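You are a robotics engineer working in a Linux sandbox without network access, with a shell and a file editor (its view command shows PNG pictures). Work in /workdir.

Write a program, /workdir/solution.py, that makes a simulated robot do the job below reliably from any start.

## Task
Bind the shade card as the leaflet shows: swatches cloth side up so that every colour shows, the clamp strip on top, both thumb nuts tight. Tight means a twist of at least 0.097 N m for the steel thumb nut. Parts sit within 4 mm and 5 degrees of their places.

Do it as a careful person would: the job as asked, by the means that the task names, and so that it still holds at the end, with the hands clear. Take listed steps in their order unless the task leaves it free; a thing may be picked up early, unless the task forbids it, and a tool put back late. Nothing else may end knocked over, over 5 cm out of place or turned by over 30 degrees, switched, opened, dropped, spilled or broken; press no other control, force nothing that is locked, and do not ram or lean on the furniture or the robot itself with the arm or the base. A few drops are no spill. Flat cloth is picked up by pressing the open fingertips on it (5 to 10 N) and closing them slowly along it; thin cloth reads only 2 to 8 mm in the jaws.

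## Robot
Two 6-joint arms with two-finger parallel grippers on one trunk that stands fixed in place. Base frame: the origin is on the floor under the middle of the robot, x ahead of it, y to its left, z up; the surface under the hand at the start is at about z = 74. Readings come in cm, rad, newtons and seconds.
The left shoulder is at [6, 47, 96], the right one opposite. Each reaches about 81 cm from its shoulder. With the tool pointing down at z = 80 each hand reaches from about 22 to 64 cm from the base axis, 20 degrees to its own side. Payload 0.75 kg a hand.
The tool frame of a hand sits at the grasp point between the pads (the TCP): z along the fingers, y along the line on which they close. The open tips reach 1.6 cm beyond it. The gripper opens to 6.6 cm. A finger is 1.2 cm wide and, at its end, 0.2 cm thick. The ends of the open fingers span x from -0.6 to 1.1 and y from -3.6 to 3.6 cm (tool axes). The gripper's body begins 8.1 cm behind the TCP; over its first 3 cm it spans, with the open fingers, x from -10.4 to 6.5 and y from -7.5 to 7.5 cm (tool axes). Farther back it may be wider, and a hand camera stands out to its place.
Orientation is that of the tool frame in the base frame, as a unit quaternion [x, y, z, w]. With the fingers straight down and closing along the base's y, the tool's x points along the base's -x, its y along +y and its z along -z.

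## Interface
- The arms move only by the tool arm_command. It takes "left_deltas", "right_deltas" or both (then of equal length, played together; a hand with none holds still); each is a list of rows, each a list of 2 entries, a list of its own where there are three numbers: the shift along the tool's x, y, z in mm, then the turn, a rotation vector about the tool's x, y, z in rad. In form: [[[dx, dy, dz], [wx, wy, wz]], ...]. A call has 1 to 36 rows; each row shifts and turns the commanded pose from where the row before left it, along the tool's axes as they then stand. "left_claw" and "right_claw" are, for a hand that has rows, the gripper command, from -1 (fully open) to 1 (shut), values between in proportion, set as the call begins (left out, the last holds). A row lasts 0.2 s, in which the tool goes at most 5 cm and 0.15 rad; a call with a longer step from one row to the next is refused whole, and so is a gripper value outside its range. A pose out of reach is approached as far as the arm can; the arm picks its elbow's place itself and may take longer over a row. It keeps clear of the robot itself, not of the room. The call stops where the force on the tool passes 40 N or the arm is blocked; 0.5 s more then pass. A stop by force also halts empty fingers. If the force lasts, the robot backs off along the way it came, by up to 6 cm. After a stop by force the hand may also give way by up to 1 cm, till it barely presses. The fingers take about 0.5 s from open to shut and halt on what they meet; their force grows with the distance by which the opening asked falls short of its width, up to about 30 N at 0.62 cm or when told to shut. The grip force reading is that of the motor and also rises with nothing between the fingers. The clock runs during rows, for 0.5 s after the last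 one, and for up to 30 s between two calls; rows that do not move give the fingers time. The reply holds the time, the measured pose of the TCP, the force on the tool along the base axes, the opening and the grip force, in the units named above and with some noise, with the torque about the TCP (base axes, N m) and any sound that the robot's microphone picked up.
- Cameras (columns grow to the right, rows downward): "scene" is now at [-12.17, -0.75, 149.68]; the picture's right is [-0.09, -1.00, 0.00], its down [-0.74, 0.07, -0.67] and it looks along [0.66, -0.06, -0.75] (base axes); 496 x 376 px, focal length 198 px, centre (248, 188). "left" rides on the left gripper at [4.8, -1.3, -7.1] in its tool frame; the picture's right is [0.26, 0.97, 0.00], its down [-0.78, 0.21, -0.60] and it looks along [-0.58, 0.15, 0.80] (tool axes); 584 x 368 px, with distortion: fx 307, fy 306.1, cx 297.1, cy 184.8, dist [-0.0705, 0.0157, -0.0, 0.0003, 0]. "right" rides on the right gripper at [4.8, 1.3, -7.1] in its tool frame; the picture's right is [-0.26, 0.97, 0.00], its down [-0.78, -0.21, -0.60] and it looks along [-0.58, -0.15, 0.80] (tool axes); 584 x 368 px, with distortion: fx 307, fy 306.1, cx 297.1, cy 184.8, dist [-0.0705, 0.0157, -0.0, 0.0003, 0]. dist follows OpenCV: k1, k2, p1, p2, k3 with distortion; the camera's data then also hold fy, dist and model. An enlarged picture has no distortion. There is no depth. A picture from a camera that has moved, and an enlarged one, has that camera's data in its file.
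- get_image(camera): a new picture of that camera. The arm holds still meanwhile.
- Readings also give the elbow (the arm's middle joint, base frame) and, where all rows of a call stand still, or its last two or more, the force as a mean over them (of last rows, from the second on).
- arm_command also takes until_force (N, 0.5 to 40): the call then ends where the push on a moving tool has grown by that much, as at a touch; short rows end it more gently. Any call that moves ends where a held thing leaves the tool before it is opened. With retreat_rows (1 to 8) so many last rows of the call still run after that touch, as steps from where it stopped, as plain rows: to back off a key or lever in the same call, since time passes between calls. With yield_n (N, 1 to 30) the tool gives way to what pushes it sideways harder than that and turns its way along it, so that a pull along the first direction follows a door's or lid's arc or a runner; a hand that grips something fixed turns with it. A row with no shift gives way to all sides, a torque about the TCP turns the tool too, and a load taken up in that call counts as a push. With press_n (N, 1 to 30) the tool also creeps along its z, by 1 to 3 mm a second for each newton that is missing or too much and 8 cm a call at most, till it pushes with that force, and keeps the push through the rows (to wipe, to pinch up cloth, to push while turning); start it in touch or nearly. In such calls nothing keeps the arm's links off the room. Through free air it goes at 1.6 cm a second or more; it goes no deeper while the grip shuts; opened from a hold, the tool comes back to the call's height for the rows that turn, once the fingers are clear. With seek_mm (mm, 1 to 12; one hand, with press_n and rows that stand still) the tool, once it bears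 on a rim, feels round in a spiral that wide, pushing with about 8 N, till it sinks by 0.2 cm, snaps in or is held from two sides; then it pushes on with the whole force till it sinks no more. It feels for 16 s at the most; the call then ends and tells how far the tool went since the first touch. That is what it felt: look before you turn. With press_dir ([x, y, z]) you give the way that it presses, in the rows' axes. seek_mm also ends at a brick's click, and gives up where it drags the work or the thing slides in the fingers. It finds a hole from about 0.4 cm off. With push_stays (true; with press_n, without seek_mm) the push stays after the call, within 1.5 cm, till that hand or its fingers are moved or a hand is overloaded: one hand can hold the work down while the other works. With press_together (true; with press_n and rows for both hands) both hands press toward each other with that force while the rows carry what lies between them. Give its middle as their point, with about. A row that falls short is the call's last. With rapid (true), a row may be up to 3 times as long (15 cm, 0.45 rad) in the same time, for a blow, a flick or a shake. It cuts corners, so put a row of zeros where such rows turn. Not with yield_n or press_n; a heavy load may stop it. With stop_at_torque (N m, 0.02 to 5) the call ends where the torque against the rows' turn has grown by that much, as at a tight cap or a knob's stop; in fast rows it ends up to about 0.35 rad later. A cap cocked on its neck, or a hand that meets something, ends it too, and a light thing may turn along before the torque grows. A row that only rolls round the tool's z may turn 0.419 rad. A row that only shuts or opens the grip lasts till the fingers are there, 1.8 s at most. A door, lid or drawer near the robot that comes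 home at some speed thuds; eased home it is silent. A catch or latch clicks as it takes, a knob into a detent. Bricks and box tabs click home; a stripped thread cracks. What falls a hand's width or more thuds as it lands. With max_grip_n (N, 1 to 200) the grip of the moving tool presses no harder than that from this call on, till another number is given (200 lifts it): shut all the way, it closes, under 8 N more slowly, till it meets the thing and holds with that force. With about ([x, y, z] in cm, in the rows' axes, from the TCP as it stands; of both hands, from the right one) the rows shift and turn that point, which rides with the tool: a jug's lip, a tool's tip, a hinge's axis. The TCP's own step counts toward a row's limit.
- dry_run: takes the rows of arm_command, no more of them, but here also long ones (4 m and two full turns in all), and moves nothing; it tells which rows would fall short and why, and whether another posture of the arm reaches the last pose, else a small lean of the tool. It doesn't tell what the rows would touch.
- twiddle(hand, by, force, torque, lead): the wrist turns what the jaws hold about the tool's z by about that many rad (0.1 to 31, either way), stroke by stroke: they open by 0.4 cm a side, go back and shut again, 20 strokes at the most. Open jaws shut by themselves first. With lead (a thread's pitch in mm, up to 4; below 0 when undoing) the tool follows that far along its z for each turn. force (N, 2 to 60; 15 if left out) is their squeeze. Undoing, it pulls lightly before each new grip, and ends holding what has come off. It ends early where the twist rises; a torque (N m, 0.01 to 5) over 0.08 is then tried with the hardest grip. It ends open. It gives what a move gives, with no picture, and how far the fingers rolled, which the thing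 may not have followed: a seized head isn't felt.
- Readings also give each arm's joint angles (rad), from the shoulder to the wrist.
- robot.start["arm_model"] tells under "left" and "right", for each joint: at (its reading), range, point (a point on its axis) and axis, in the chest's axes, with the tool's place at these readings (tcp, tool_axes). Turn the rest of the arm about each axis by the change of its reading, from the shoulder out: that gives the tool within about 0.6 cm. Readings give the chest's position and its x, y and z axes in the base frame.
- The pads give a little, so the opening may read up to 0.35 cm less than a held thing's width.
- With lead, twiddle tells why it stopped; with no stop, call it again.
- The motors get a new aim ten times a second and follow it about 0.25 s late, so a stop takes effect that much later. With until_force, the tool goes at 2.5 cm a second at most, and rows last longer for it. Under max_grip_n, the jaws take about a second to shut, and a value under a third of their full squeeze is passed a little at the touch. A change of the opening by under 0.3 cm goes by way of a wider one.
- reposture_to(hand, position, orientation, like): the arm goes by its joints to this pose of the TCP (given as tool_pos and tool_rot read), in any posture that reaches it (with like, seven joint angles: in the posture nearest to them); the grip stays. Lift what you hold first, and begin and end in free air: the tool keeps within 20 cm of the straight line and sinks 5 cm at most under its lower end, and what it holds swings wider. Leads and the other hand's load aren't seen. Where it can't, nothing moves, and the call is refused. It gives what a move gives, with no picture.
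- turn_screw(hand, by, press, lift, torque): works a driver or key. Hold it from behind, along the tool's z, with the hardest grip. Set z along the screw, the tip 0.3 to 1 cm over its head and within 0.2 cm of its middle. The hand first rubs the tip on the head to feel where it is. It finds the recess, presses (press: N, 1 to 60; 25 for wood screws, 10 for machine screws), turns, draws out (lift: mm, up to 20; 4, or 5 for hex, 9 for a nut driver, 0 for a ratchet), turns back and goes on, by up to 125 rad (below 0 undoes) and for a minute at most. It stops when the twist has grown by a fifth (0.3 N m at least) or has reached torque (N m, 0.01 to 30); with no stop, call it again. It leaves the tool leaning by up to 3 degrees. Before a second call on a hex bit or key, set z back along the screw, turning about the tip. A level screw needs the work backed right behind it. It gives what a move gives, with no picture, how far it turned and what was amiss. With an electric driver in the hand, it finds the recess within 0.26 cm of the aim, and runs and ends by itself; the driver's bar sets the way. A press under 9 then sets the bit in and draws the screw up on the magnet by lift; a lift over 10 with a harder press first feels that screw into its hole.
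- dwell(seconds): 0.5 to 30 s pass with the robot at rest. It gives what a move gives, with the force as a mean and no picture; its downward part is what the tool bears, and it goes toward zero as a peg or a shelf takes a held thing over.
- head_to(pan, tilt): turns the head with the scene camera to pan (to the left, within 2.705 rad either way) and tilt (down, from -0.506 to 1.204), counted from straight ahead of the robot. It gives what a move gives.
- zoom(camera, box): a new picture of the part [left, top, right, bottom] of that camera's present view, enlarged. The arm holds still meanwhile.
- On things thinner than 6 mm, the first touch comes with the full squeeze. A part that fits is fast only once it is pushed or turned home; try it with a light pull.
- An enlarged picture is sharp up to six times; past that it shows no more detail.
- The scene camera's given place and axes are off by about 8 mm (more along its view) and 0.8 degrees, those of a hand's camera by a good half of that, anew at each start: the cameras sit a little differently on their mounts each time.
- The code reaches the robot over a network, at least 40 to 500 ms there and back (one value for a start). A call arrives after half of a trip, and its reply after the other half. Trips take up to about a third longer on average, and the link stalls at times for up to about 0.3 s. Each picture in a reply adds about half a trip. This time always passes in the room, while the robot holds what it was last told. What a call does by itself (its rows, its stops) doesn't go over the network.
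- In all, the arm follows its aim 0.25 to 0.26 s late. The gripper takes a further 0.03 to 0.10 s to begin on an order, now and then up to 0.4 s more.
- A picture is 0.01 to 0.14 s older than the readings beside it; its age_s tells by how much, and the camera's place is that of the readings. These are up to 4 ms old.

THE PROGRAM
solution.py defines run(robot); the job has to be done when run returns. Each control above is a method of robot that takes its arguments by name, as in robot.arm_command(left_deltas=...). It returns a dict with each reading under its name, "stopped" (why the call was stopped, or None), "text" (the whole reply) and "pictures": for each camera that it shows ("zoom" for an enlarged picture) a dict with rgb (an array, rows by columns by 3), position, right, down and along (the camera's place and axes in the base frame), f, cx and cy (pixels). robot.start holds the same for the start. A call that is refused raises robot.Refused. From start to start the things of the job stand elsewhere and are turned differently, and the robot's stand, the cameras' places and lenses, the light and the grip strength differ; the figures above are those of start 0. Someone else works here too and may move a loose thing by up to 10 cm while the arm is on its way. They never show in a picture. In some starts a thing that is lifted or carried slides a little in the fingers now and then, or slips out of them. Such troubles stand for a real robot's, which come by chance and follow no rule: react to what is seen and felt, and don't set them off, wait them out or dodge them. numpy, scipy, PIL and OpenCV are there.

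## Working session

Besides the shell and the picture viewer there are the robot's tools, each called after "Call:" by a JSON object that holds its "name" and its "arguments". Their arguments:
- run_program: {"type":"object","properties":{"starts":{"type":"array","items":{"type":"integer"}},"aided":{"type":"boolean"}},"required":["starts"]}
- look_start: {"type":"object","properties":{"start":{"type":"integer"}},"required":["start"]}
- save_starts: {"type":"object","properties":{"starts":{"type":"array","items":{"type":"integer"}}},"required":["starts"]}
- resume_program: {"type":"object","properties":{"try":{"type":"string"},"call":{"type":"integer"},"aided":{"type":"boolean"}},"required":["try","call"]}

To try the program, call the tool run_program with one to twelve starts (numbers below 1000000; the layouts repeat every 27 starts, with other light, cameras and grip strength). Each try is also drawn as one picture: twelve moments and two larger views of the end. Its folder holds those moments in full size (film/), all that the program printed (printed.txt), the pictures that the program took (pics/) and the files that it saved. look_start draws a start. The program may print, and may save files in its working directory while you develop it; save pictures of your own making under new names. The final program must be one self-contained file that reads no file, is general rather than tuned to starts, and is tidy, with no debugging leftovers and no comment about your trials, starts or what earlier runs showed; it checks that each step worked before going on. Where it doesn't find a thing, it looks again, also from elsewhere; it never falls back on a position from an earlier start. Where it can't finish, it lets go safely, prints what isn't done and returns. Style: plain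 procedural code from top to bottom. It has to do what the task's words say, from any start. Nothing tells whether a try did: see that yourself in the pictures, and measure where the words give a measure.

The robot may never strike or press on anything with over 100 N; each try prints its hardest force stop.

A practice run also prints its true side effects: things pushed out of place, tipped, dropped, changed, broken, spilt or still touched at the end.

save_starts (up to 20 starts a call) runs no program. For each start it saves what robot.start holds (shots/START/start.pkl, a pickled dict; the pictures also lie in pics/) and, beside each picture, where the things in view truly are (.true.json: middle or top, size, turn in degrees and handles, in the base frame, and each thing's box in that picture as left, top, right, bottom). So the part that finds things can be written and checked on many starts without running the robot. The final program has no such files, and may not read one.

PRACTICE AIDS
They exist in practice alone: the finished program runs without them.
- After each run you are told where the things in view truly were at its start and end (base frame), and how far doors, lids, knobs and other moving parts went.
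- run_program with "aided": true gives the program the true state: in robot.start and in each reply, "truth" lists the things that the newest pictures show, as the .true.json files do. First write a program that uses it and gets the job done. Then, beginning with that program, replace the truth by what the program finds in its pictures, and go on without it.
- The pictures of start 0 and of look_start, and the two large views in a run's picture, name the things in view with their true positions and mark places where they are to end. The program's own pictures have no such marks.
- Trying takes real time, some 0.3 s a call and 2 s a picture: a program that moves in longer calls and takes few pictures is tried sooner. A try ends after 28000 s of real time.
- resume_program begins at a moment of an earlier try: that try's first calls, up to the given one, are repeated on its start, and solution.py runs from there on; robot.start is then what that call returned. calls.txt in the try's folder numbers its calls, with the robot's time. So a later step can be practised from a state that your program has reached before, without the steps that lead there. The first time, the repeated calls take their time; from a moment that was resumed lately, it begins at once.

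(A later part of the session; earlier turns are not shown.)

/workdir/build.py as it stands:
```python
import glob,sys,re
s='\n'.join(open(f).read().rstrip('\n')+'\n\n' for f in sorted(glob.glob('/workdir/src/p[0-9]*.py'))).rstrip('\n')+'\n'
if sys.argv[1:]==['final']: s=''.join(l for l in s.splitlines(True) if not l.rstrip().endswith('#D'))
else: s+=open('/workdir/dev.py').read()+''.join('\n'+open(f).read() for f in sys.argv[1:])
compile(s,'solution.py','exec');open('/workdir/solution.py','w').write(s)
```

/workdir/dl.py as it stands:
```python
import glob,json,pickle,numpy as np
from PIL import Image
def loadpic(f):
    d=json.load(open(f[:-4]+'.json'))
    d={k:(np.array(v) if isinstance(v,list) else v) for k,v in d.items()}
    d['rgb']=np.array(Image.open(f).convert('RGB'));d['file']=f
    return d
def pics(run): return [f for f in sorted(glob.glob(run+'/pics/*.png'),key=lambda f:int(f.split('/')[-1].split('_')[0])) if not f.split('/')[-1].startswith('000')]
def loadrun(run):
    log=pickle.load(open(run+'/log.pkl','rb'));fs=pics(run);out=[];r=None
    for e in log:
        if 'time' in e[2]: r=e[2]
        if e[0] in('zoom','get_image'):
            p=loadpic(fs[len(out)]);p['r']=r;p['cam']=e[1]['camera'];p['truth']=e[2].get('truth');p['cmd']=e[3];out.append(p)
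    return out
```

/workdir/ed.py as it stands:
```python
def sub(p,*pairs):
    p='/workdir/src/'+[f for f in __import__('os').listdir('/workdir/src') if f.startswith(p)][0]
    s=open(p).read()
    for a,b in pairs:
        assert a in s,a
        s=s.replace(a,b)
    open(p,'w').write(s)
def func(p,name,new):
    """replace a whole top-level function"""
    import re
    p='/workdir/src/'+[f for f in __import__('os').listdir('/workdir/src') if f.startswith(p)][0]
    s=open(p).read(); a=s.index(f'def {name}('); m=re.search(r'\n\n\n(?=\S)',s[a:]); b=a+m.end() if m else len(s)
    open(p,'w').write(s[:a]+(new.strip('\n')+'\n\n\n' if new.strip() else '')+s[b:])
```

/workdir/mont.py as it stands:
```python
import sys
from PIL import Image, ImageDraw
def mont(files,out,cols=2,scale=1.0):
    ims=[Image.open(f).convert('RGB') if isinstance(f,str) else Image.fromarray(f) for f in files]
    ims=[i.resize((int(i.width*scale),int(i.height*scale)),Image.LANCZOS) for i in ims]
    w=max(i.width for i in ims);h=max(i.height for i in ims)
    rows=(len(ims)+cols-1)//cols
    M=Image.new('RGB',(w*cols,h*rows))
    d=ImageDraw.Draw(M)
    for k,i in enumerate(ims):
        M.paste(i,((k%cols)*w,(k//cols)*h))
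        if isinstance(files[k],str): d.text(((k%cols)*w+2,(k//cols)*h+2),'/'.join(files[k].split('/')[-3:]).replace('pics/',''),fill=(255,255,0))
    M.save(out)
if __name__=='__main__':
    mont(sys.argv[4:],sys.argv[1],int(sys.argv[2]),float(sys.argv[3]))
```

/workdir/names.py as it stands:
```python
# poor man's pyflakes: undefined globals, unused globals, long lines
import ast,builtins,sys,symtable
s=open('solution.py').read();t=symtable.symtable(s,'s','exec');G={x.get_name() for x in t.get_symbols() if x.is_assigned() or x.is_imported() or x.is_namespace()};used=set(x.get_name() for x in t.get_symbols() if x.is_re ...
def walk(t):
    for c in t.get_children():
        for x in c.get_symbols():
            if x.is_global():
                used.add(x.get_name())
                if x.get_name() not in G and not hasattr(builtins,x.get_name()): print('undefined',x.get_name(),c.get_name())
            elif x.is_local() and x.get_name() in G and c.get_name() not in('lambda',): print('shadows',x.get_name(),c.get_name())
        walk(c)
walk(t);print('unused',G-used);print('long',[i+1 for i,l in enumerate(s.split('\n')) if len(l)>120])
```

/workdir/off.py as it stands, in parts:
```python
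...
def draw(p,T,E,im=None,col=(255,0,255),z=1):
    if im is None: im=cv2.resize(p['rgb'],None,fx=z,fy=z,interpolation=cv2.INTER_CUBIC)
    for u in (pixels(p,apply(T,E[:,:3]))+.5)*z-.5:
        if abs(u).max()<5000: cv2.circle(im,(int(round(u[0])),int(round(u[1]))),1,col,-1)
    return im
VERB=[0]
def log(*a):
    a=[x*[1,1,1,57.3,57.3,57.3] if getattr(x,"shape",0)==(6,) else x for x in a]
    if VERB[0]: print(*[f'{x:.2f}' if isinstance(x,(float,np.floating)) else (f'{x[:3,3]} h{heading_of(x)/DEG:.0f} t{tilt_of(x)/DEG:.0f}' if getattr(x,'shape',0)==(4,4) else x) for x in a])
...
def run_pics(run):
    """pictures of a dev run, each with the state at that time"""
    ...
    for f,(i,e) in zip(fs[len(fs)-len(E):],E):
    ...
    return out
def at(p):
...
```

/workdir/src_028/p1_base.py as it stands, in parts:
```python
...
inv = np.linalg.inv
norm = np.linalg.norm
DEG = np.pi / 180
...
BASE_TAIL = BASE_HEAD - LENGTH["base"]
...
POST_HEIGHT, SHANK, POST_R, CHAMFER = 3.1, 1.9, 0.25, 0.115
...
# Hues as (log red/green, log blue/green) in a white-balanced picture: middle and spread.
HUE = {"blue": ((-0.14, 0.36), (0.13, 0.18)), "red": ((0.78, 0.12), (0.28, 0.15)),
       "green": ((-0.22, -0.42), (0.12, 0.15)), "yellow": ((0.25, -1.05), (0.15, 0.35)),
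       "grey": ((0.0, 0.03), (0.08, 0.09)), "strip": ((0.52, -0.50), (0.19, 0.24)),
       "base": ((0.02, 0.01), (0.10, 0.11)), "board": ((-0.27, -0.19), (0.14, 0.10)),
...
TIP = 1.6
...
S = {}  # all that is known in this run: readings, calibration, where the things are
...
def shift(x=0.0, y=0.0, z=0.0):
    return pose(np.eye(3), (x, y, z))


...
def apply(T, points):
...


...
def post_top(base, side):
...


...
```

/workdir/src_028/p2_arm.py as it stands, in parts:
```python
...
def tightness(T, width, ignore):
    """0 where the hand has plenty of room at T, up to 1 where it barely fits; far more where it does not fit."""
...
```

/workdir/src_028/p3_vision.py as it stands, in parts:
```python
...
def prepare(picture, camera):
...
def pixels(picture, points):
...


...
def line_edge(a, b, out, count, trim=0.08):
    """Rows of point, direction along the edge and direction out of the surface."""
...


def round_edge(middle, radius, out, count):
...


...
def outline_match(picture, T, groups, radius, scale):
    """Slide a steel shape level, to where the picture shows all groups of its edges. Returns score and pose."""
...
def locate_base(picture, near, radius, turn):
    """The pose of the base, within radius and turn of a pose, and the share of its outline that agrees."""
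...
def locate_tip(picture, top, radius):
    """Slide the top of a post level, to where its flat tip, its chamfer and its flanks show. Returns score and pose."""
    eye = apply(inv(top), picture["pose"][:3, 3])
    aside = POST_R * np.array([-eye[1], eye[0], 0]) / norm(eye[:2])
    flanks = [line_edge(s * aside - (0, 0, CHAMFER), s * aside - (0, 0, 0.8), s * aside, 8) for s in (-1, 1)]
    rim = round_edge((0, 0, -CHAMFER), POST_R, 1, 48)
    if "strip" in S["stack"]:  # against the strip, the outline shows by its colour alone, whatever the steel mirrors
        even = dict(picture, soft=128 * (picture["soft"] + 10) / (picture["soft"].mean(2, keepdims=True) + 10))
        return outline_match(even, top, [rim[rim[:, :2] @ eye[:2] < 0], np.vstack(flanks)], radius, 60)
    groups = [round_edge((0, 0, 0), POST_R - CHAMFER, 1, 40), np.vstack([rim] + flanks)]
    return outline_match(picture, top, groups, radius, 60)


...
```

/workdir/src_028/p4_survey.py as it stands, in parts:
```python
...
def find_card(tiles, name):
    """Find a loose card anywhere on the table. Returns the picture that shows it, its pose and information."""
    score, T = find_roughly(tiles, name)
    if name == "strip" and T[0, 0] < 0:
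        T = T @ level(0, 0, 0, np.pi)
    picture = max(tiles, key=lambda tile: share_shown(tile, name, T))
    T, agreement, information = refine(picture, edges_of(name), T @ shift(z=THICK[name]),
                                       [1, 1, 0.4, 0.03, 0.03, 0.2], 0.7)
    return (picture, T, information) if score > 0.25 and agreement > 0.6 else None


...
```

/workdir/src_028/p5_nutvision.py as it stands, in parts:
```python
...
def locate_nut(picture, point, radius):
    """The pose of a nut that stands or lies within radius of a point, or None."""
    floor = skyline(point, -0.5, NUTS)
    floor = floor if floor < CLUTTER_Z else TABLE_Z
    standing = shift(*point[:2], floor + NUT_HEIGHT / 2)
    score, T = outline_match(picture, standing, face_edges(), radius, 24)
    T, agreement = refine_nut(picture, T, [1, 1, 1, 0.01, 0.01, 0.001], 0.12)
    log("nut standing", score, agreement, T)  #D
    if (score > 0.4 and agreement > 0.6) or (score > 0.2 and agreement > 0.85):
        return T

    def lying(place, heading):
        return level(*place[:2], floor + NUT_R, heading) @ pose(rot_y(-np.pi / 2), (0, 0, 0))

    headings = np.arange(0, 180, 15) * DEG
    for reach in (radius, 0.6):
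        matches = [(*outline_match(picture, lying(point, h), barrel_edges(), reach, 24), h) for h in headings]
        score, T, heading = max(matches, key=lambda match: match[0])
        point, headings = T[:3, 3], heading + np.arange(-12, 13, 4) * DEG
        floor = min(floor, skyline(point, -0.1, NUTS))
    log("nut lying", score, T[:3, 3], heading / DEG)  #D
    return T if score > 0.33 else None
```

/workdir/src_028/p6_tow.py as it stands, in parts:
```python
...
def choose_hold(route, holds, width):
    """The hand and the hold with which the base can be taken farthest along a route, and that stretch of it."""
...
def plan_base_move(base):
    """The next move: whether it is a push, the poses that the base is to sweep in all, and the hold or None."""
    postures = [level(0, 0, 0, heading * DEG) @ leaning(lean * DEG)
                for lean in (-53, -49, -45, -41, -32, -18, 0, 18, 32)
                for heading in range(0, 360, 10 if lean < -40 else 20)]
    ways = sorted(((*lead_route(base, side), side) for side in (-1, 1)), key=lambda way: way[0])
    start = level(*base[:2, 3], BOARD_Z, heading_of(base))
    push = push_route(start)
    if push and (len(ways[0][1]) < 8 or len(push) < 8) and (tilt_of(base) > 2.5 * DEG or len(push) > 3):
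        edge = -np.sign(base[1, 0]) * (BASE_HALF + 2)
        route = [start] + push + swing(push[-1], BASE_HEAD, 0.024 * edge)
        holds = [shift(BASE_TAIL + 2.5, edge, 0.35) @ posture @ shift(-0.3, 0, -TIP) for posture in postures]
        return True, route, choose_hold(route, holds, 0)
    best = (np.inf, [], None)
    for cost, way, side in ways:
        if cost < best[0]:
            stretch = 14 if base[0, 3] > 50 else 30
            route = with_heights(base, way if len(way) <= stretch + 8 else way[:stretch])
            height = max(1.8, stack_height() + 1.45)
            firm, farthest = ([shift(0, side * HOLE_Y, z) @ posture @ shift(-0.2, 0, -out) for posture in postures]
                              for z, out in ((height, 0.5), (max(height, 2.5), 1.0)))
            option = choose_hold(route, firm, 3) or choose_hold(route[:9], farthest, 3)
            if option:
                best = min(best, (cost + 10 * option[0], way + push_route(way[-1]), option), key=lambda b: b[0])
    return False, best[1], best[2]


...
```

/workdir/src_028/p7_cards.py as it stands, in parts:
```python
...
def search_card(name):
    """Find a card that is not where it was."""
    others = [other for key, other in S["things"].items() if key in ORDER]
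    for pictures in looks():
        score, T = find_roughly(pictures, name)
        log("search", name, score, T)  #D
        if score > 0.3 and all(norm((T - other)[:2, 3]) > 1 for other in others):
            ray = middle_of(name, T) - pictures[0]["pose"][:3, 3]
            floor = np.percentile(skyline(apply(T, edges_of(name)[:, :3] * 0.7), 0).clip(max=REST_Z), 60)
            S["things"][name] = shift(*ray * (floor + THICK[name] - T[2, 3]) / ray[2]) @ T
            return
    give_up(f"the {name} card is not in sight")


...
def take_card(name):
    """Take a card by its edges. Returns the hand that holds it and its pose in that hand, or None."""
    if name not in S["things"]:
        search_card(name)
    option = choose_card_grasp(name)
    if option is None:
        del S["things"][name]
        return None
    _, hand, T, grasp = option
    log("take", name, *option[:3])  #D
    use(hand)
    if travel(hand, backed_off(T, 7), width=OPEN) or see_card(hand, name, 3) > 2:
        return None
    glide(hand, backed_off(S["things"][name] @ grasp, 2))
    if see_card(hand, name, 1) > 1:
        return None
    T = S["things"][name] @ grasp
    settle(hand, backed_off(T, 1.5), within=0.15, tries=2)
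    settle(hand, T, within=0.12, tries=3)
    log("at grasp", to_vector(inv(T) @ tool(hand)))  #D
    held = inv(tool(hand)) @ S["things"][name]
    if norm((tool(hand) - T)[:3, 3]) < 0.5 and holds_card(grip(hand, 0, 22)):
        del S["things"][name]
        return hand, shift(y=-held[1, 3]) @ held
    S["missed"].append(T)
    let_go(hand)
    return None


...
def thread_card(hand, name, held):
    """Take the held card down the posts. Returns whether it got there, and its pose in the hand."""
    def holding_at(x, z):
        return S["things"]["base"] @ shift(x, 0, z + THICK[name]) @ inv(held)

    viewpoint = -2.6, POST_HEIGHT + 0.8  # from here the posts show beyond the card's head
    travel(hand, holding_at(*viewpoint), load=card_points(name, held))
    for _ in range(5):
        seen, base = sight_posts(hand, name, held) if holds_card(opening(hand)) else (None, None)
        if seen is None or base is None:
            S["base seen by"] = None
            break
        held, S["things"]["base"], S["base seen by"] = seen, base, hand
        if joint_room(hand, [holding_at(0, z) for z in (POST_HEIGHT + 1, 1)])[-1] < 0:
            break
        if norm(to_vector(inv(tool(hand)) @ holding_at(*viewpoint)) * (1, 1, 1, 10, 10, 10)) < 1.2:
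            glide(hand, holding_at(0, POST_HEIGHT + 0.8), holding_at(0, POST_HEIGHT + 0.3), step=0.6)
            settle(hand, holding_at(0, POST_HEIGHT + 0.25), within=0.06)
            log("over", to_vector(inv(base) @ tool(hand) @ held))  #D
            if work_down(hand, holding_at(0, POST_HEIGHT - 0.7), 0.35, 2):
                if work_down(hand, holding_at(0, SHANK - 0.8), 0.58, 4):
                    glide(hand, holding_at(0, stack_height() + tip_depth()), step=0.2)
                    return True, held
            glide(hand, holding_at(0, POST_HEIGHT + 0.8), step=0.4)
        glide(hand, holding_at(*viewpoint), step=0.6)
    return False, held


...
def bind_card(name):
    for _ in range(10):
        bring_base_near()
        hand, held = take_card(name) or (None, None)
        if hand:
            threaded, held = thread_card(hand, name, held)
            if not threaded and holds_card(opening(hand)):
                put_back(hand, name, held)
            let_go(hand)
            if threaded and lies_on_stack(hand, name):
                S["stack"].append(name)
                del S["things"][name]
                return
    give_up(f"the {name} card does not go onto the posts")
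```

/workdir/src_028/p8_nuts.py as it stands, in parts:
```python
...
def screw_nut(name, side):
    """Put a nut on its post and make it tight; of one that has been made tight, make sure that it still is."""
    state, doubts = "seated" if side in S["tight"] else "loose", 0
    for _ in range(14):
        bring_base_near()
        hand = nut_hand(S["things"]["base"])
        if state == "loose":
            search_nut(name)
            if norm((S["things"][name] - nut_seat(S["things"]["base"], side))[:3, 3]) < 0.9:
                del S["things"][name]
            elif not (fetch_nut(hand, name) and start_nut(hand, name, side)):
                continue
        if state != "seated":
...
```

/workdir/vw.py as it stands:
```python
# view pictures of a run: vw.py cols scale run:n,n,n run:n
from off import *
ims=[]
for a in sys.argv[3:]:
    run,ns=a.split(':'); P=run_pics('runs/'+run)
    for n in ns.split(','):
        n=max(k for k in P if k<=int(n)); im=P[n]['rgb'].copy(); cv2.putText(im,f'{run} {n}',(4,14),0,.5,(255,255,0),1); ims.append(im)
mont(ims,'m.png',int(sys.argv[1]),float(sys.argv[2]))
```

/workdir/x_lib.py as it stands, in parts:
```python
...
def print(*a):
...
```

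```bash
cd /workdir && cat t15.py st.py ev.py; cat off.py | head -60
```

```text
from off import *
import collections
OLD=dict(HUE);NEW=dict(HUE,strip=((.38,-.42),(.15,.2)),red=((.66,.07),(.28,.15)),yellow=((.18,-.87),(.15,.32)),blue=((-.13,.27),(.13,.16)),grey=((-.03,.01),(.08,.09)))
H=collections.defaultdict(list)
for d in sorted(glob.glob('runs/028_*'))[::2]+sorted(glob.glob('runs/026_*'))[::2]:
    P=run_pics(d);st=pickle.load(open(d+'/state_cal.pkl','rb'))[0]
    at(P[35]);S.update({k:st[k] for k in('error','mount','balance')})
    for name in ORDER:
        for mask in (0,1):
            tiles=[prepare(P[n],'scene') for n in (34,35)]
            if mask:
                for t in tiles:hide(t,apply(st['things'][name],corners(box_of(name))))
            for k,tab in enumerate((OLD,NEW)):
                HUE.update(tab);sc,T=find_roughly(tiles,name)
                H[name,k,mask].append(sc if mask or norm((T-st['things'][name])[:2,3])<1.5 else -1)
for k in sorted(H):print(k,np.percentile(H[k],[0,50,100]),end='\n' if k[1:]==(1,1) else ' ')
import sys,re,glob,collections
C=collections.defaultdict(lambda:[0,0])
for r in sys.argv[1:]:
  for d in sorted(glob.glob('runs/'+r+'_*')):
    for l in open(d+'/log.txt'):
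        m=re.match(r'\[\d+ \d+s\] (down|rubbed) (\d) \[(.*)\] (\S+)',l)
        if m:
            k=(m[4],int(m[2]),m[1]);C[k][1]+=1;C[k][0]+=float(m[3].split()[2])<=float(m[4])
for s in sorted({k[0] for k in C}):print(s,*[f'{k[2][0]}{k[1]} {v[0]}/{v[1]}' for k,v in sorted(C.items()) if k[0]==s],sep=' | ')
import sys,re,glob
for d in sorted(glob.glob('runs/'+sys.argv[1]+'_*')):
    o=[];r=0
    for l in open(d+'/log.txt'):
        m=re.match(r'\[(\d+) \d+s\] (.*)',l)
        if not m:continue
        n,t=m.groups();w=t.split()
        if not w:continue
        if w[0] in('lead','push'):o.append(w[0][0].upper()+w[2][0])
        elif w[0]=='take':o.append(w[1][:3])
        elif w[0]=='rubbed':o.append('r')
        elif w[0]=='over':o.append('o')
        elif w[0] in('search','find_base'):o.append(w[0]+'@'+n)
        elif t.startswith('move nut'):o.append('mv@'+n)
        elif w[0]=='spot':o.append('s')
        elif t.startswith('at nut'):o.append('n')
        elif t.startswith('nut ') and w[1] in('first','second'):o.append(w[3].upper())
        elif w[0]=='twist':o.append('t')
        elif w[0]=='STOP' and 'torque' not in t:o.append('STOP@'+n+t[16:70])
        elif w[0]=='TEXT':o.append('@'+n+t[:90])
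        elif w[0]=='Traceback':o.append('TRACE@'+n)
    s=' '.join(o)
    for c in 'rst':s=re.sub(rf'\b{c}( {c}\b)+',lambda m:f'{c}{(len(m[0])+1)//2}',s)
    print(d[9:],s)
import glob,sys
for f in sorted(glob.glob('/workdir/src/p[0-9]*.py')): exec(compile(open(f).read(),f,'exec'))
from dl import loadpic,loadrun,pics
from mont import mont
import pickle,time
np.set_printoptions(precision=2,suppress=True,linewidth=170)
def reset():
    S.clear();S.update(shoulder={'left':np.array([6,47,96.]),'right':np.array([6,-47,96.])},error={c:np.zeros(9) for c in('left','right','scene')},mount={h:stated_mount(h) for h in HANDS},balance={c:np.ones(3) for c in('left','right','scene')},stack=[],landmarks={},sightings=[])
def prep(p):
    S['reading']=p['r'];return prepare(p,p['cam'])
def draw(p,T,E,im=None,col=(255,0,255),z=1):
    if im is None: im=cv2.resize(p['rgb'],None,fx=z,fy=z,interpolation=cv2.INTER_CUBIC)
    for u in (pixels(p,apply(T,E[:,:3]))+.5)*z-.5:
        if abs(u).max()<5000: cv2.circle(im,(int(round(u[0])),int(round(u[1]))),1,col,-1)
    return im
VERB=[0]
def log(*a):
    a=[x*[1,1,1,57.3,57.3,57.3] if getattr(x,"shape",0)==(6,) else x for x in a]
    if VERB[0]: print(*[f'{x:.2f}' if isinstance(x,(float,np.floating)) else (f'{x[:3,3]} h{heading_of(x)/DEG:.0f} t{tilt_of(x)/DEG:.0f}' if getattr(x,'shape',0)==(4,4) else x) for x in a])
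def check(*a): log(*a)
def run_pics(run):
    """pictures of a dev run, each with the state at that time"""
    L=pickle.load(open(run+'/log.pkl','rb'));fs=pics(run);E=[(i+1,e) for i,e in enumerate(L) if e[0] in('zoom','get_image')];out={}
    for f,(i,e) in zip(fs[len(fs)-len(E):],E):
        p=loadpic(f);p.update(cam=e[1]['camera'],S=e[2]['S'],truth=e[2].get('truth'));out[i]=p
    return out
def at(p):
    reset();S.update(tight=set(),rests=[],clutter=np.zeros((120,72),bool));S.update(pickle.loads(p['S']));return prepare(p,p['cam'])
```

```bash
cd /workdir && for s in 129 123; do echo == $s; awk '/take strip/{f=1} /MARK cards/{f=0} f' runs/028_start$s/log.txt | cut -c1-120 | head -48; done
```

```text
== 129
[196 499s] take strip 0.00 right [ 58.31 -33.24  78.01] h0.2 t152.0
[200 515s] see_card strip 1.00 1 [-0.04 -0.04  0.05 -0.08  0.07 -0.02]
[202 518s] see_card strip 1.00 1 [-0.01  0.03 -0.04  0.49  0.38  0.09]
[206 524s] at grasp [-0.02  0.08  0.12 -0.15  0.06 -0.09]
[210 533s] in hand 0.95 [-0.01 -0.   -0.11 -0.24 -5.76 -0.04]
[210 533s] tips [0.49 0.7 ] [0.17 0.44 0.13 0.   0.   0.37]
[213 535s] in hand 0.95 [-0.01  0.01 -0.04 -0.28 -1.77 -0.13]
[213 535s] tips [0.46 0.65] [-0.01  0.1  -0.4   0.    0.   -2.4 ]
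[217 543s] over [ 0.03 -0.04  3.89 -0.08 -0.07 -0.01]
[218 546s] down 0 [-0.13  0.03  0.85  0.03  0.27  0.12] 0.35
[219 554s] rubbed 0 [-0.   -0.07  0.3  -0.09  0.18  0.3 ] 0.35
[220 557s] down 0 [-0.04 -0.03  0.79 -0.18 -0.08  0.38] 0.58
[221 565s] rubbed 0 [-0.08 -0.01  0.69  0.01  0.2   0.53] 0.58
[224 571s] down 1 [-0.04 -0.05  0.71  0.04  0.38  0.22] 0.58
[225 578s] rubbed 1 [-0.06 -0.03  0.69  0.07  0.38  0.06] 0.58
[228 584s] down 2 [-0.01 -0.02  0.66 -0.09  0.2   0.18] 0.58
[229 592s] rubbed 2 [-0.03 -0.01  0.65 -0.14  0.    0.56] 0.58
[232 598s] down 3 [ 0.04  0.01  0.67  0.08 -0.04 -0.14] 0.58
[233 606s] rubbed 3 [0.   0.02 0.67 0.16 0.22 0.57] 0.58
[239 613s] in hand 0.92 [ 0.05  0.    0.41  0.01 -3.92  0.11]
[239 613s] tips [0.43 0.65] [ 0.2   0.07 -0.08  0.    0.   -0.34]
[244 623s] over [ 0.09  0.13  3.97 -0.01 -0.02  0.01]
[245 626s] down 0 [-0.1   0.18  0.98  0.22  0.42 -0.27] 0.35
[246 634s] rubbed 0 [-0.53  0.19  0.86  0.49  1.37 -0.02] 0.35
[249 640s] down 1 [-0.11 -0.04  0.68  0.29  0.44  0.35] 0.35
[250 647s] rubbed 1 [-0.07 -0.13  0.   -0.15  0.15  0.63] 0.35
[251 650s] down 0 [-0.1  -0.13  1.06 -0.49  0.26  0.59] 0.58
[252 658s] rubbed 0 [-0.15 -0.1   1.07 -0.32  0.53  0.88] 0.58
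[255 664s] down 1 [-0.02 -0.08  1.03 -0.34  0.03  0.35] 0.58
[256 672s] rubbed 1 [-0.08 -0.05  1.03 -0.29  0.36  0.79] 0.58
[259 678s] down 2 [-0.11  0.13  1.05 -0.08  0.39  0.49] 0.58
[260 686s] rubbed 2 [-0.13  0.14  1.07  0.12  0.26  0.36] 0.58
[263 692s] down 3 [0.02 0.08 1.07 0.17 0.11 0.12] 0.58
[264 700s] rubbed 3 [-0.03  0.08  1.06  0.16  0.51  0.39] 0.58
[270 708s] in hand 0.84 [ 0.06  0.    0.28  0.65 -6.65  0.18]
[270 708s] tips [0.4  0.71] [ 0.21  0.09 -0.01  0.    0.   -0.75]
[273 711s] in hand 0.79 [ 0.   -0.02  0.    0.65 -1.37 -0.18]
[273 711s] tips [0.5  0.74] [ 0.06 -0.17  0.49  0.    0.    2.77]
[278 720s] over [ 0.11  0.1   3.89 -0.04 -0.04 -0.09]
[279 723s] down 0 [ 0.09 -0.06 -0.03 -0.07 -0.18  0.03] 0.35
[280 726s] down 0 [-0.04  0.01  0.71  0.06  0.01  0.  ] 0.58
[281 734s] rubbed 0 [-0.07  0.06  0.7   0.19  0.34 -0.07] 0.58
[283 738s] down 1 [-0.09  0.09  0.69  0.12  0.25 -0.08] 0.58
[284 746s] rubbed 1 [-0.11  0.09  0.69  0.01  0.48  0.01] 0.58
[286 750s] down 2 [-0.1   0.02  0.71  0.26  0.43 -0.06] 0.58
[287 758s] rubbed 2 [-0.11 -0.01  0.71  0.15  0.51  0.19] 0.58
[289 762s] down 3 [-0.05  0.02  0.68  0.08  0.41  0.18] 0.58
[290 770s] rubbed 3 [-0.11  0.04  0.69  0.31  0.68 -0.05] 0.58
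== 123
[184 482s] take strip 0.00 right [ 57.61 -33.3   78.01] h-0.3 t152.0
[188 498s] see_card strip 1.00 1 [-0.02 -0.05  0.01  0.08 -0.02 -0.11]
[190 500s] see_card strip 1.00 1 [ 0.01 -0.01 -0.01 -0.07 -0.07  0.  ]
[193 506s] at grasp [ 0.05 -0.03  0.04 -0.    0.11 -0.09]
[197 514s] in hand 0.95 [ 0.06  0.01 -0.08  0.3  -5.68 -0.36]
[197 514s] tips [0.54 0.72] [-0.37 -0.46  0.49  0.    0.    0.26]
[200 516s] in hand 0.97 [ 0.01 -0.01  0.02 -0.17 -0.33  0.1 ]
[200 516s] tips [0.49 0.65] [-0.1   0.1  -0.21  0.    0.   -3.66]
[203 522s] over [ 0.01 -0.    3.82 -0.21  0.04  0.04]
[204 525s] down 0 [-0.17  0.04  0.67  0.11  0.36  0.15] 0.35
[205 533s] rubbed 0 [ 0.04 -0.04  0.1  -0.05  0.27  0.7 ] 0.35
[206 536s] down 0 [ 0.05 -0.01  0.66 -0.    0.08  0.57] 0.58
[207 544s] rubbed 0 [-0.02 -0.02  0.56  0.02  0.25  0.48] 0.58
[211 549s] tips [0.54 0.78] [ 0.07 -0.07  0.13  0.    0.    3.59]
[212 549s] see_card strip 0.96 1 [ 0.1  -0.03  0.72 -1.71  1.01  2.34]
[212 549s] laid [ 0.03  0.04  0.72 -1.68  1.06 -1.24]
[212 549s] take strip 0.00 right [29.45 -9.06 78.97] h-90.9 t153.0
[214 552s] see_card strip 1.00 1 [ 0.01 -0.04  0.07 -0.52  0.45 -0.23]
[216 554s] see_card strip 1.00 1 [-0.05  0.07 -0.15  0.19  0.05 -0.34]
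[218 558s] at grasp [-0.01  0.02  0.05 -0.12 -0.12 -0.14]
[222 563s] in hand 0.95 [-0.05  0.01 -0.16  0.8  -5.5  -0.33]
[222 563s] tips [0.58 0.69] [ 0.07 -0.04  0.18  0.    0.    0.48]
[226 570s] over [-0.   -0.02  3.92  0.11 -0.06  0.14]
[227 573s] down 0 [ 0.02 -0.02  0.05 -0.01  0.1   0.1 ] 0.35
[228 576s] down 0 [-0.08  0.01  0.29  0.04  0.23  0.01] 0.58
[232 581s] tips [0.6  0.79] [-0.01  0.01 -0.05  0.    0.   -0.72]
[233 581s] see_card strip 1.00 1 [ 0.01 -0.08  0.09  0.37  0.6  -0.3 ]
[233 581s] laid [ 0.02 -0.09  0.09  0.37  0.61  0.42]
```

```bash
cd /workdir && cat > t16.py <<'E'
from off import *
ims=[]
for run,ns in (('028_start129',(210,213,239,273)),('028_start123',(197,200,222,211))):
    P=run_pics('runs/'+run)
    for n in ns:
        p=at(P[n]);base=S['things']['base']
        for side in (-1,1):
            sc,T=locate_tip(p,post_top(base,side),1.3)
            u=pixels(p,T[:3,3]).round().astype(int)
            im=draw(p,T,np.vstack([round_edge((0,0,0),POST_R-CHAMFER,1,8),round_edge((0,0,-CHAMFER),POST_R,1,12)]),z=3)
            im=cv2.copyMakeBorder(im,200,200,200,200,0);c=u*3+200
            ims.append(cv2.putText(im[c[1]-110:c[1]+110,c[0]-110:c[0]+110].copy(),f'{n} {sc:.2f}',(3,15),0,.5,(255,255,0)))
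g=np.vstack([np.hstack(ims[i:i+4]) for i in range(0,16,4)])
cv2.imwrite('m.png',g[...,::-1])
E
python t16.py
```

```text
(no output)
```

View /workdir/m.png

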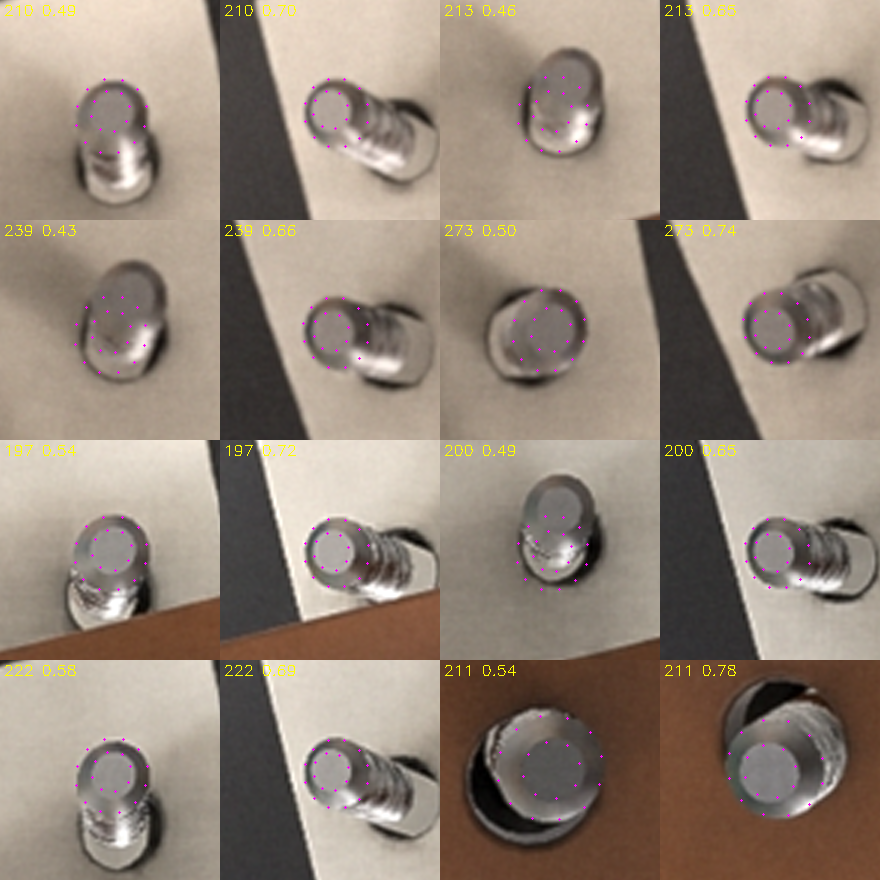

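```bash
cd /workdir && nproc && cat > t17.py <<'E'
from off import *
import re,multiprocessing as mp
cv2.setNumThreads(1)
def variant(k):
    def f(picture, top, radius):
        eye = apply(inv(top), picture["pose"][:3, 3])
        aside = POST_R * np.array([-eye[1], eye[0], 0]) / norm(eye[:2])
        flanks = [line_edge(s * aside - (0, 0, CHAMFER), s * aside - (0, 0, 0.8), s * aside, 8) for s in (-1, 1)]
        rim = round_edge((0, 0, -CHAMFER), POST_R, 1, 48);far=rim[rim[:, :2] @ eye[:2] < 0]
        flat=round_edge((0, 0, 0), POST_R - CHAMFER, 1, 40)
        g=[[flat,np.vstack([rim]+flanks)],[flat,far,np.vstack(flanks)],[flat,np.vstack([far]+flanks)],[np.vstack([flat,rim]),far,np.vstack(flanks)],[np.vstack([flat]+flanks),far]][k]
        return outline_match(picture, top, g, radius, 60)
    return f
def job(d):
    P=run_pics(d);out=[]
    for l in open(d+'/log.txt'):
        m=re.match(r'\[(\d+) \d+s\] tips',l)
        if not m or int(m[1]) not in P:continue
        n=int(m[1]);p=at(P[n]);base=S['things']['base']
        if 'strip' in S['stack']:continue
        out.append((d,n,len(S['stack']),[[variant(k)(p,post_top(base,s),1.3) for s in(-1,1)] for k in range(5)],p['pose'][:3,3]))
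    return out
if __name__=='__main__':
    R=sum(mp.Pool().map(job,sorted(glob.glob('runs/028_*')+glob.glob('runs/026_*'))),[])
    pickle.dump(R,open('t17.pkl','wb'));print(len(R))
E
time python t17.py
```

```text
2
265
real	1m17.425s
user	2m16.522s
sys	0m8.692s
```

```bash
cd /workdir && cat > t18.py <<'E'
from off import *
R=pickle.load(open('t17.pkl','rb'))
import collections
H=np.array([[np.arctan2(v[0][1][0,3]-v[1][1][0,3],v[1][1][1,3]-v[0][1][1,3])/DEG for v in r[3]] for r in R])
ref=np.zeros(len(R))
for i,r in enumerate(R):
    j=[k for k in range(max(0,i-3),min(len(R),i+4)) if R[k][0]==r[0]];ref[i]=np.median(H[j])
E=H-ref[:,None]
for k in range(5):
    sc=np.array([min(r[3][k][0][0],r[3][k][1][0]) for r in R])
    print(k,(abs(E[:,k])>1.5).sum(),(abs(E[:,k])>2.2).sum(),np.median(abs(E[:,k])).round(2),np.percentile(sc,[0,2,10,50]))
for i,r in enumerate(R):
    if abs(E[i]).max()>1.5:print(r[0][5:],r[1],r[2],E[i])
E
python t18.py
```

```text
0 13 12 0.18 [0.05 0.39 0.46 0.56]
1 6 4 0.2 [0.04 0.34 0.44 0.62]
2 4 4 0.13 [0.04 0.36 0.48 0.64]
3 6 2 0.23 [0.03 0.42 0.48 0.61]
4 2 2 0.16 [0.03 0.4  0.5  0.67]
026_start10 279 5 [ 2.11 -0.11 -0.11 -0.33 -0.11]
026_start3 152 2 [-0.24  1.65  0.23 -0.12  0.46]
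026_start5 79 0 [ 0.    3.31 -0.24  1.44 -0.48]
026_start5 207 5 [3.09 2.35 0.   1.63 0.  ]
026_start6 130 2 [-3.77  0.04  0.04  0.28  0.28]
026_start6 181 4 [-0.18 -0.45 -0.45 -1.56 -0.45]
026_start9 87 0 [-7.12  0.   -7.22 -0.23 -0.3 ]
026_start9 90 0 [-33.95 -15.47  -8.38 -13.41 -13.41]
026_start9 174 2 [-0.26 -0.08 -0.26 -1.56 -0.03]
028_start108 209 5 [-2.96  0.1  -2.96  0.29  0.08]
028_start112 191 3 [ 0.   -1.17  1.31  1.58 -0.92]
028_start112 226 3 [-0.01  2.15  0.    1.18  0.  ]
028_start123 158 3 [ 3.61 -0.26 -0.03 -0.26 -0.26]
028_start123 200 5 [-3.59  0.07  0.07  0.07  0.07]
028_start126 183 3 [4.91 5.14 4.88 5.14 5.14]
028_start129 213 5 [-2.25  0.23  0.19  0.    0.19]
028_start129 239 5 [-2.33  0.42  0.42  0.42  0.42]
028_start129 270 5 [-2.77 -0.27  0.05 -0.22 -0.44]
028_start129 333 5 [-3.86 -0.1   0.23 -0.33 -0.05]
```

```bash
cd /workdir && grep -n -A12 -B6 '^\[183 ' runs/028_start126/log.txt | cut -c1-130 | head -40; python vw.py 2 1 028_start126:182,183
```

```text
121-[164 376s] see_card yellow 1.00 1 [ 0.19  0.06  0.05  3.24 -1.13  0.37]
122-[169 384s] at grasp [ 0.45  0.08 -0.35  0.11  0.37  0.06]
123-[171 387s] take yellow 1.49 right [ 54.88 -15.24  77.98] h-4.6 t179.1
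124-[173 392s] see_card yellow 0.93 1 [-0.19 -0.01  0.13  0.19  0.54  0.4 ]
125-[175 394s] see_card yellow 0.87 2 [-0.01  0.03 -0.06  0.57 -0.34 -0.11]
126-[179 400s] at grasp [-0.    0.1   0.01 -0.01 -0.18 -0.06]
127:[183 408s] in hand 0.99 [-0.05  0.01 -0.02  0.15 -0.09 -0.33]
128:[183 408s] tips [0.44 0.58] [-0.1   0.49  0.2   0.    0.    5.13]
129-[186 410s] in hand 0.95 [ 0.02 -0.   -0.01  0.29 -0.09 -0.07]
130-[186 410s] tips [0.46 0.53] [-0.17  0.01  0.03  0.    0.   -5.5 ]
131-[191 419s] over [ 0.08 -0.11  3.66 -0.18 -0.29 -0.1 ]
132-[192 421s] down 0 [ 0.03 -0.07 -0.19 -0.32 -0.13  0.02] 0.35
133-[193 424s] down 0 [-0.04 -0.08 -0.17 -0.29 -0.16 -0.19] 0.58
134-[197 430s] tips [0.76 0.76] [-0.03 -0.06 -0.09  0.    0.    0.24]
135-[198 430s] see_card yellow 1.00 1 [ 0.08 -0.13  0.07  0.14 -0.58  0.07]
136-[198 430s] laid [ 0.11 -0.07  0.07  0.14 -0.58 -0.17]
137-[198 430s] take grey 0.00 left [51.34 22.22 77.71] h-0.2 t152.0
138-[201 440s] see_card grey 1.00 1 [ 0.03  0.   -0.04 -0.09  0.42 -0.03]
139-[203 443s] see_card grey 1.00 1 [ 0.03  0.02 -0.03 -0.19  0.21 -0.01]
140-[206 448s] at grasp [-0.03 -0.02  0.04  0.32  0.31 -0.35]
```

View /workdir/m.png

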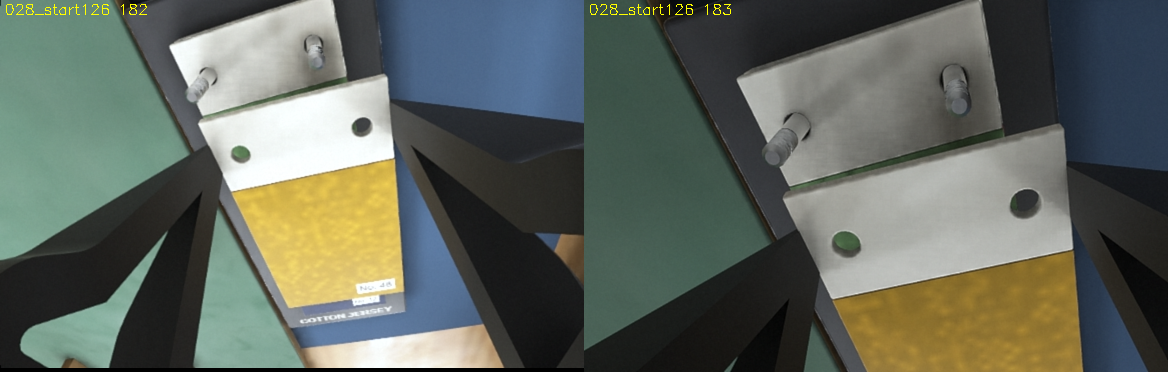

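```bash
cd /workdir && cat > e.py <<'E'
from ed import *
sub('p1',('''"blue": ((-0.14, 0.36), (0.13, 0.18)), "red": ((0.78, 0.12), (0.28, 0.15)),''','''"blue": ((-0.13, 0.30), (0.13, 0.17)), "red": ((0.70, 0.08), (0.28, 0.15)),'''),
('"yellow": ((0.25, -1.05), (0.15, 0.35))','"yellow": ((0.20, -0.92), (0.15, 0.33))'),
('"grey": ((0.0, 0.03), (0.08, 0.09)), "strip": ((0.52, -0.50), (0.19, 0.24))','"grey": ((-0.02, 0.02), (0.08, 0.09)), "strip": ((0.41, -0.43), (0.16, 0.21))'))
sub('p3',('''    rim = round_edge((0, 0, -CHAMFER), POST_R, 1, 48)
''','''    rim = round_edge((0, 0, -CHAMFER), POST_R, 1, 48)
    far_rim = rim[rim[:, :2] @ eye[:2] < 0]
'''),('[rim[rim[:, :2] @ eye[:2] < 0], np.vstack(flanks)]','[far_rim, np.vstack(flanks)]'),
('''    groups = [round_edge((0, 0, 0), POST_R - CHAMFER, 1, 40), np.vstack([rim] + flanks)]
    return outline_match(picture, top, groups, radius, 60)
''','''    flat = round_edge((0, 0, 0), POST_R - CHAMFER, 1, 40)
    return outline_match(picture, top, [np.vstack([flat] + flanks), far_rim], radius, 60)
'''))
sub('p4',('score > 0.25 and agreement > 0.6','score > 0.4 and agreement > 0.6'))
sub('p7',('if score > 0.3 and all','if score > 0.4 and all'),('[:3, 3]) < 0.5 and holds_card','[:3, 3]) < 0.7 and holds_card'),
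('0.58, 4)','0.58, 3)'),('for _ in range(10):\n        bring_base_near','for _ in range(14):\n        bring_base_near'))
sub('p6',('''        holds = [shift(BASE_TAIL + 2.5, edge, 0.35) @ posture @ shift(-0.3, 0, -TIP) for posture in postures]
        return True, route, choose_hold(route, holds, 0)
''','''        options = [choose_hold(route, [shift(BASE_TAIL + along, edge, 0.35) @ posture @ shift(-0.3, 0, -TIP)
                                       for posture in postures], 0) for along in (2.5, 5.5, 8)]
        return True, route, min(filter(None, options), key=lambda option: max(tightness(option[2], 0, ["base"]), 0.5),
                                default=None)
'''))
E
python e.py; sed -i 's/^OLD=dict(HUE);NEW=.*/OLD=dict(HUE);NEW=dict(HUE)/; s/enumerate((OLD,NEW))/enumerate((OLD,))/; s/k\[1:\]==(1,1)/k[1:]==(0,1)/' t15.py; time python t15.py; grep -n 'push' runs/028_start126/log.txt | cut -c1-150; cat t12.py
```

```text
('blue', 0, 0) [0.79 0.86 0.88] ('blue', 0, 1) [0.46 0.48 0.5 ]
('green', 0, 0) [0.8  0.83 0.87] ('green', 0, 1) [0.48 0.51 0.52]
('grey', 0, 0) [0.79 0.82 0.87] ('grey', 0, 1) [0.46 0.49 0.55]
('red', 0, 0) [0.83 0.86 0.89] ('red', 0, 1) [0.46 0.49 0.49]
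('strip', 0, 0) [0.82 0.84 0.88] ('strip', 0, 1) [0.23 0.26 0.26]
('yellow', 0, 0) [0.82 0.87 0.9 ] ('yellow', 0, 1) [0.45 0.49 0.49]
58:[47 113s] push 0.31 right [ 48.4  -14.13  77.16] h-176.4 t162.0 31 of 31 [28.3  -6.08 75.2 ] h-93.2 t0.0
from t2 import *
import multiprocessing as mp
def one(a):
    s,k=a;rng=np.random.default_rng(100*s+k);layout(s);S['missed']=[];S['tight']=set();t0=time.process_time()
    S['things']['base'][2,3]=76.4
    for h in HANDS:S['error'][h][:6]=rng.uniform(-1.8,1.8,6)*[0.025,0.025,0.03,0.05,0.035,0.08]
    B=S['things']['base']=S['things']['base']@level(*rng.normal(0,.3,2),0,rng.normal()*.01)
    o='';worst=9
    cards=np.vstack([apply(T,np.vstack([edges_of(n)[::2,:3],corners(box_of(n))])) for n,T in S['things'].items() if n in ORDER])
    for it in range(10):
        B=S['things']['base']
        if workable(B):break
        pu,sw,op=plan_base_move(B)
        if op is None:o+='NONE';break
        o+=f'{"P"*int(pu)}{op[1][0]}{len(op[4])}';S['base seen by']=op[1];worst=min(worst,gaps(op[4],cards).min())
        B=op[4][max(-1-3*pu,-len(op[4]))];B=B@level(*rng.normal(0,.3,2),0,rng.normal()*.025)
        S['things']['base']=level(*B[:2,3],75.2 if overhang([B]).max()<0 else 76.4,heading_of(B))
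    else:o+='LOOP'
    return f'{o} g{worst:.1f} t{time.process_time()-t0:.0f}'
if __name__=='__main__':
    L=[int(a) for a in sys.argv[2:]] or range(27);n=int(sys.argv[1])
    with mp.Pool() as p:R=p.map(one,[(s,k) for s in L for k in range(n)])
    for i,s in enumerate(L):print(s,' | '.join(R[i*n:i*n+n]))
real	0m37.890s
user	0m37.464s
sys	0m0.314s
```

```bash
cd /workdir && cat > t19.py <<'E'
from off import *
P=run_pics('runs/028_start126');at(P[47]);S['missed']=[];S['base seen by']='right'
p=prepare(P[47],P[47]['cam']);B=S['things']['base']=locate_base(p,S['things']['base'],5,24*DEG)[0]
t=time.time();pu,sw,op=plan_base_move(B);print(time.time()-t,pu,op[0],op[1],op[2][:3,3],tightness(op[2],0,['base']),op[3][:3,3],len(op[4]),len(sw));VERB[0]=1;log(B)
E
python t19.py; python vw.py 2 1 028_start126:34,35,47; time python t12.py 2
```

```text
2.145927906036377 True 0.3141592653589791 right [ 42.91 -14.47  77.16] 0.0 [-11.59   6.5    1.96] 31 31
[30.94 -8.7  76.4 ] h-176 t0
0 r14r14r25 g3.5 t4 | l14l14l26 g2.5 t4
1 l14l14l24 g1.7 t6 | l9l14l32 g2.2 t8
2 l14l14l26 g2.3 t9 | l14l14l25 g3.0 t9
3 l9l14l14l15l4Pl9 g-0.8 t24 | l9l14l25 g-0.2 t19
4 r35Pr16 g2.3 t2 | r34r8Pr19 g1.5 t3
5 r14r30 g1.8 t1 | r14r28 g2.0 t1
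6 l12Pl12 g3.8 t1 | l15Pl10 g3.5 t1
7 r26Pr25 g1.6 t3 | l13Pl25 g2.2 t2
8 l38Pl22 g2.0 t3 | r34Pr25r8 g2.5 t3
9 r37 g-0.3 t4 | r37 g-0.3 t4
10 r13Pr21 g-0.3 t1 | r14r8Pr18 g-0.5 t2
11 l14l29 g1.6 t3 | r14r31 g0.2 t4
12 r25Pr13 g1.7 t2 | r21Pr17 g2.0 t2
13 Pr9r9 g2.8 t1 | Pr9r8 g3.1 t1
14 l14l36 g2.4 t3 | l14l29 g1.9 t3
15 l14l14l23 g2.7 t7 | l14l14l25 g2.4 t7
16 l14l32 g2.2 t1 | l14l14l21 g2.5 t1
17 r18Pr25 g1.9 t3 | r19Pr26 g2.1 t3
18 r23Pr30 g2.5 t2 | r24Pr29 g2.7 t2
19 r22 g-4.4 t0 | r22 g-4.3 t0
20 l14l27 g2.2 t1 | r14r27 g2.4 t2
21 l14l14l24 g2.0 t8 | l14l14l25 g2.3 t6
22 l9r14r14r20 g2.1 t13 | r14r14r24 g2.0 t7
23 Pr12r10 g1.2 t2 | Pr12 g1.8 t1
24 l30l16Pl23 g1.8 t4 | l30l18Pl20 g2.7 t4
25 l14l27 g2.3 t1 | l14l26 g2.0 t1
26 l14l27l11l24 g-0.9 t9 | l14l28 g0.2 t7
real	1m57.279s
user	3m39.936s
sys	0m1.749s
```

View /workdir/m.png

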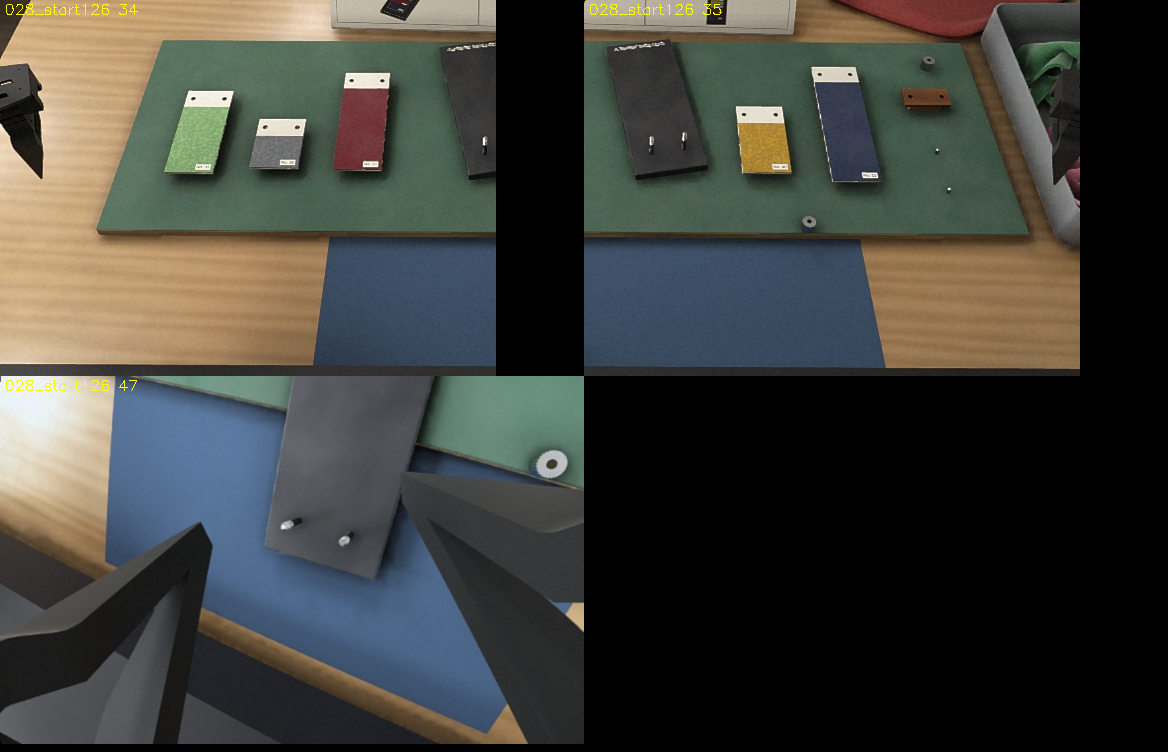

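```bash
cd /workdir && python build.py final && python names.py; python build.py; cp -r src src_029
```

```text
unused {'run'}
long []
```

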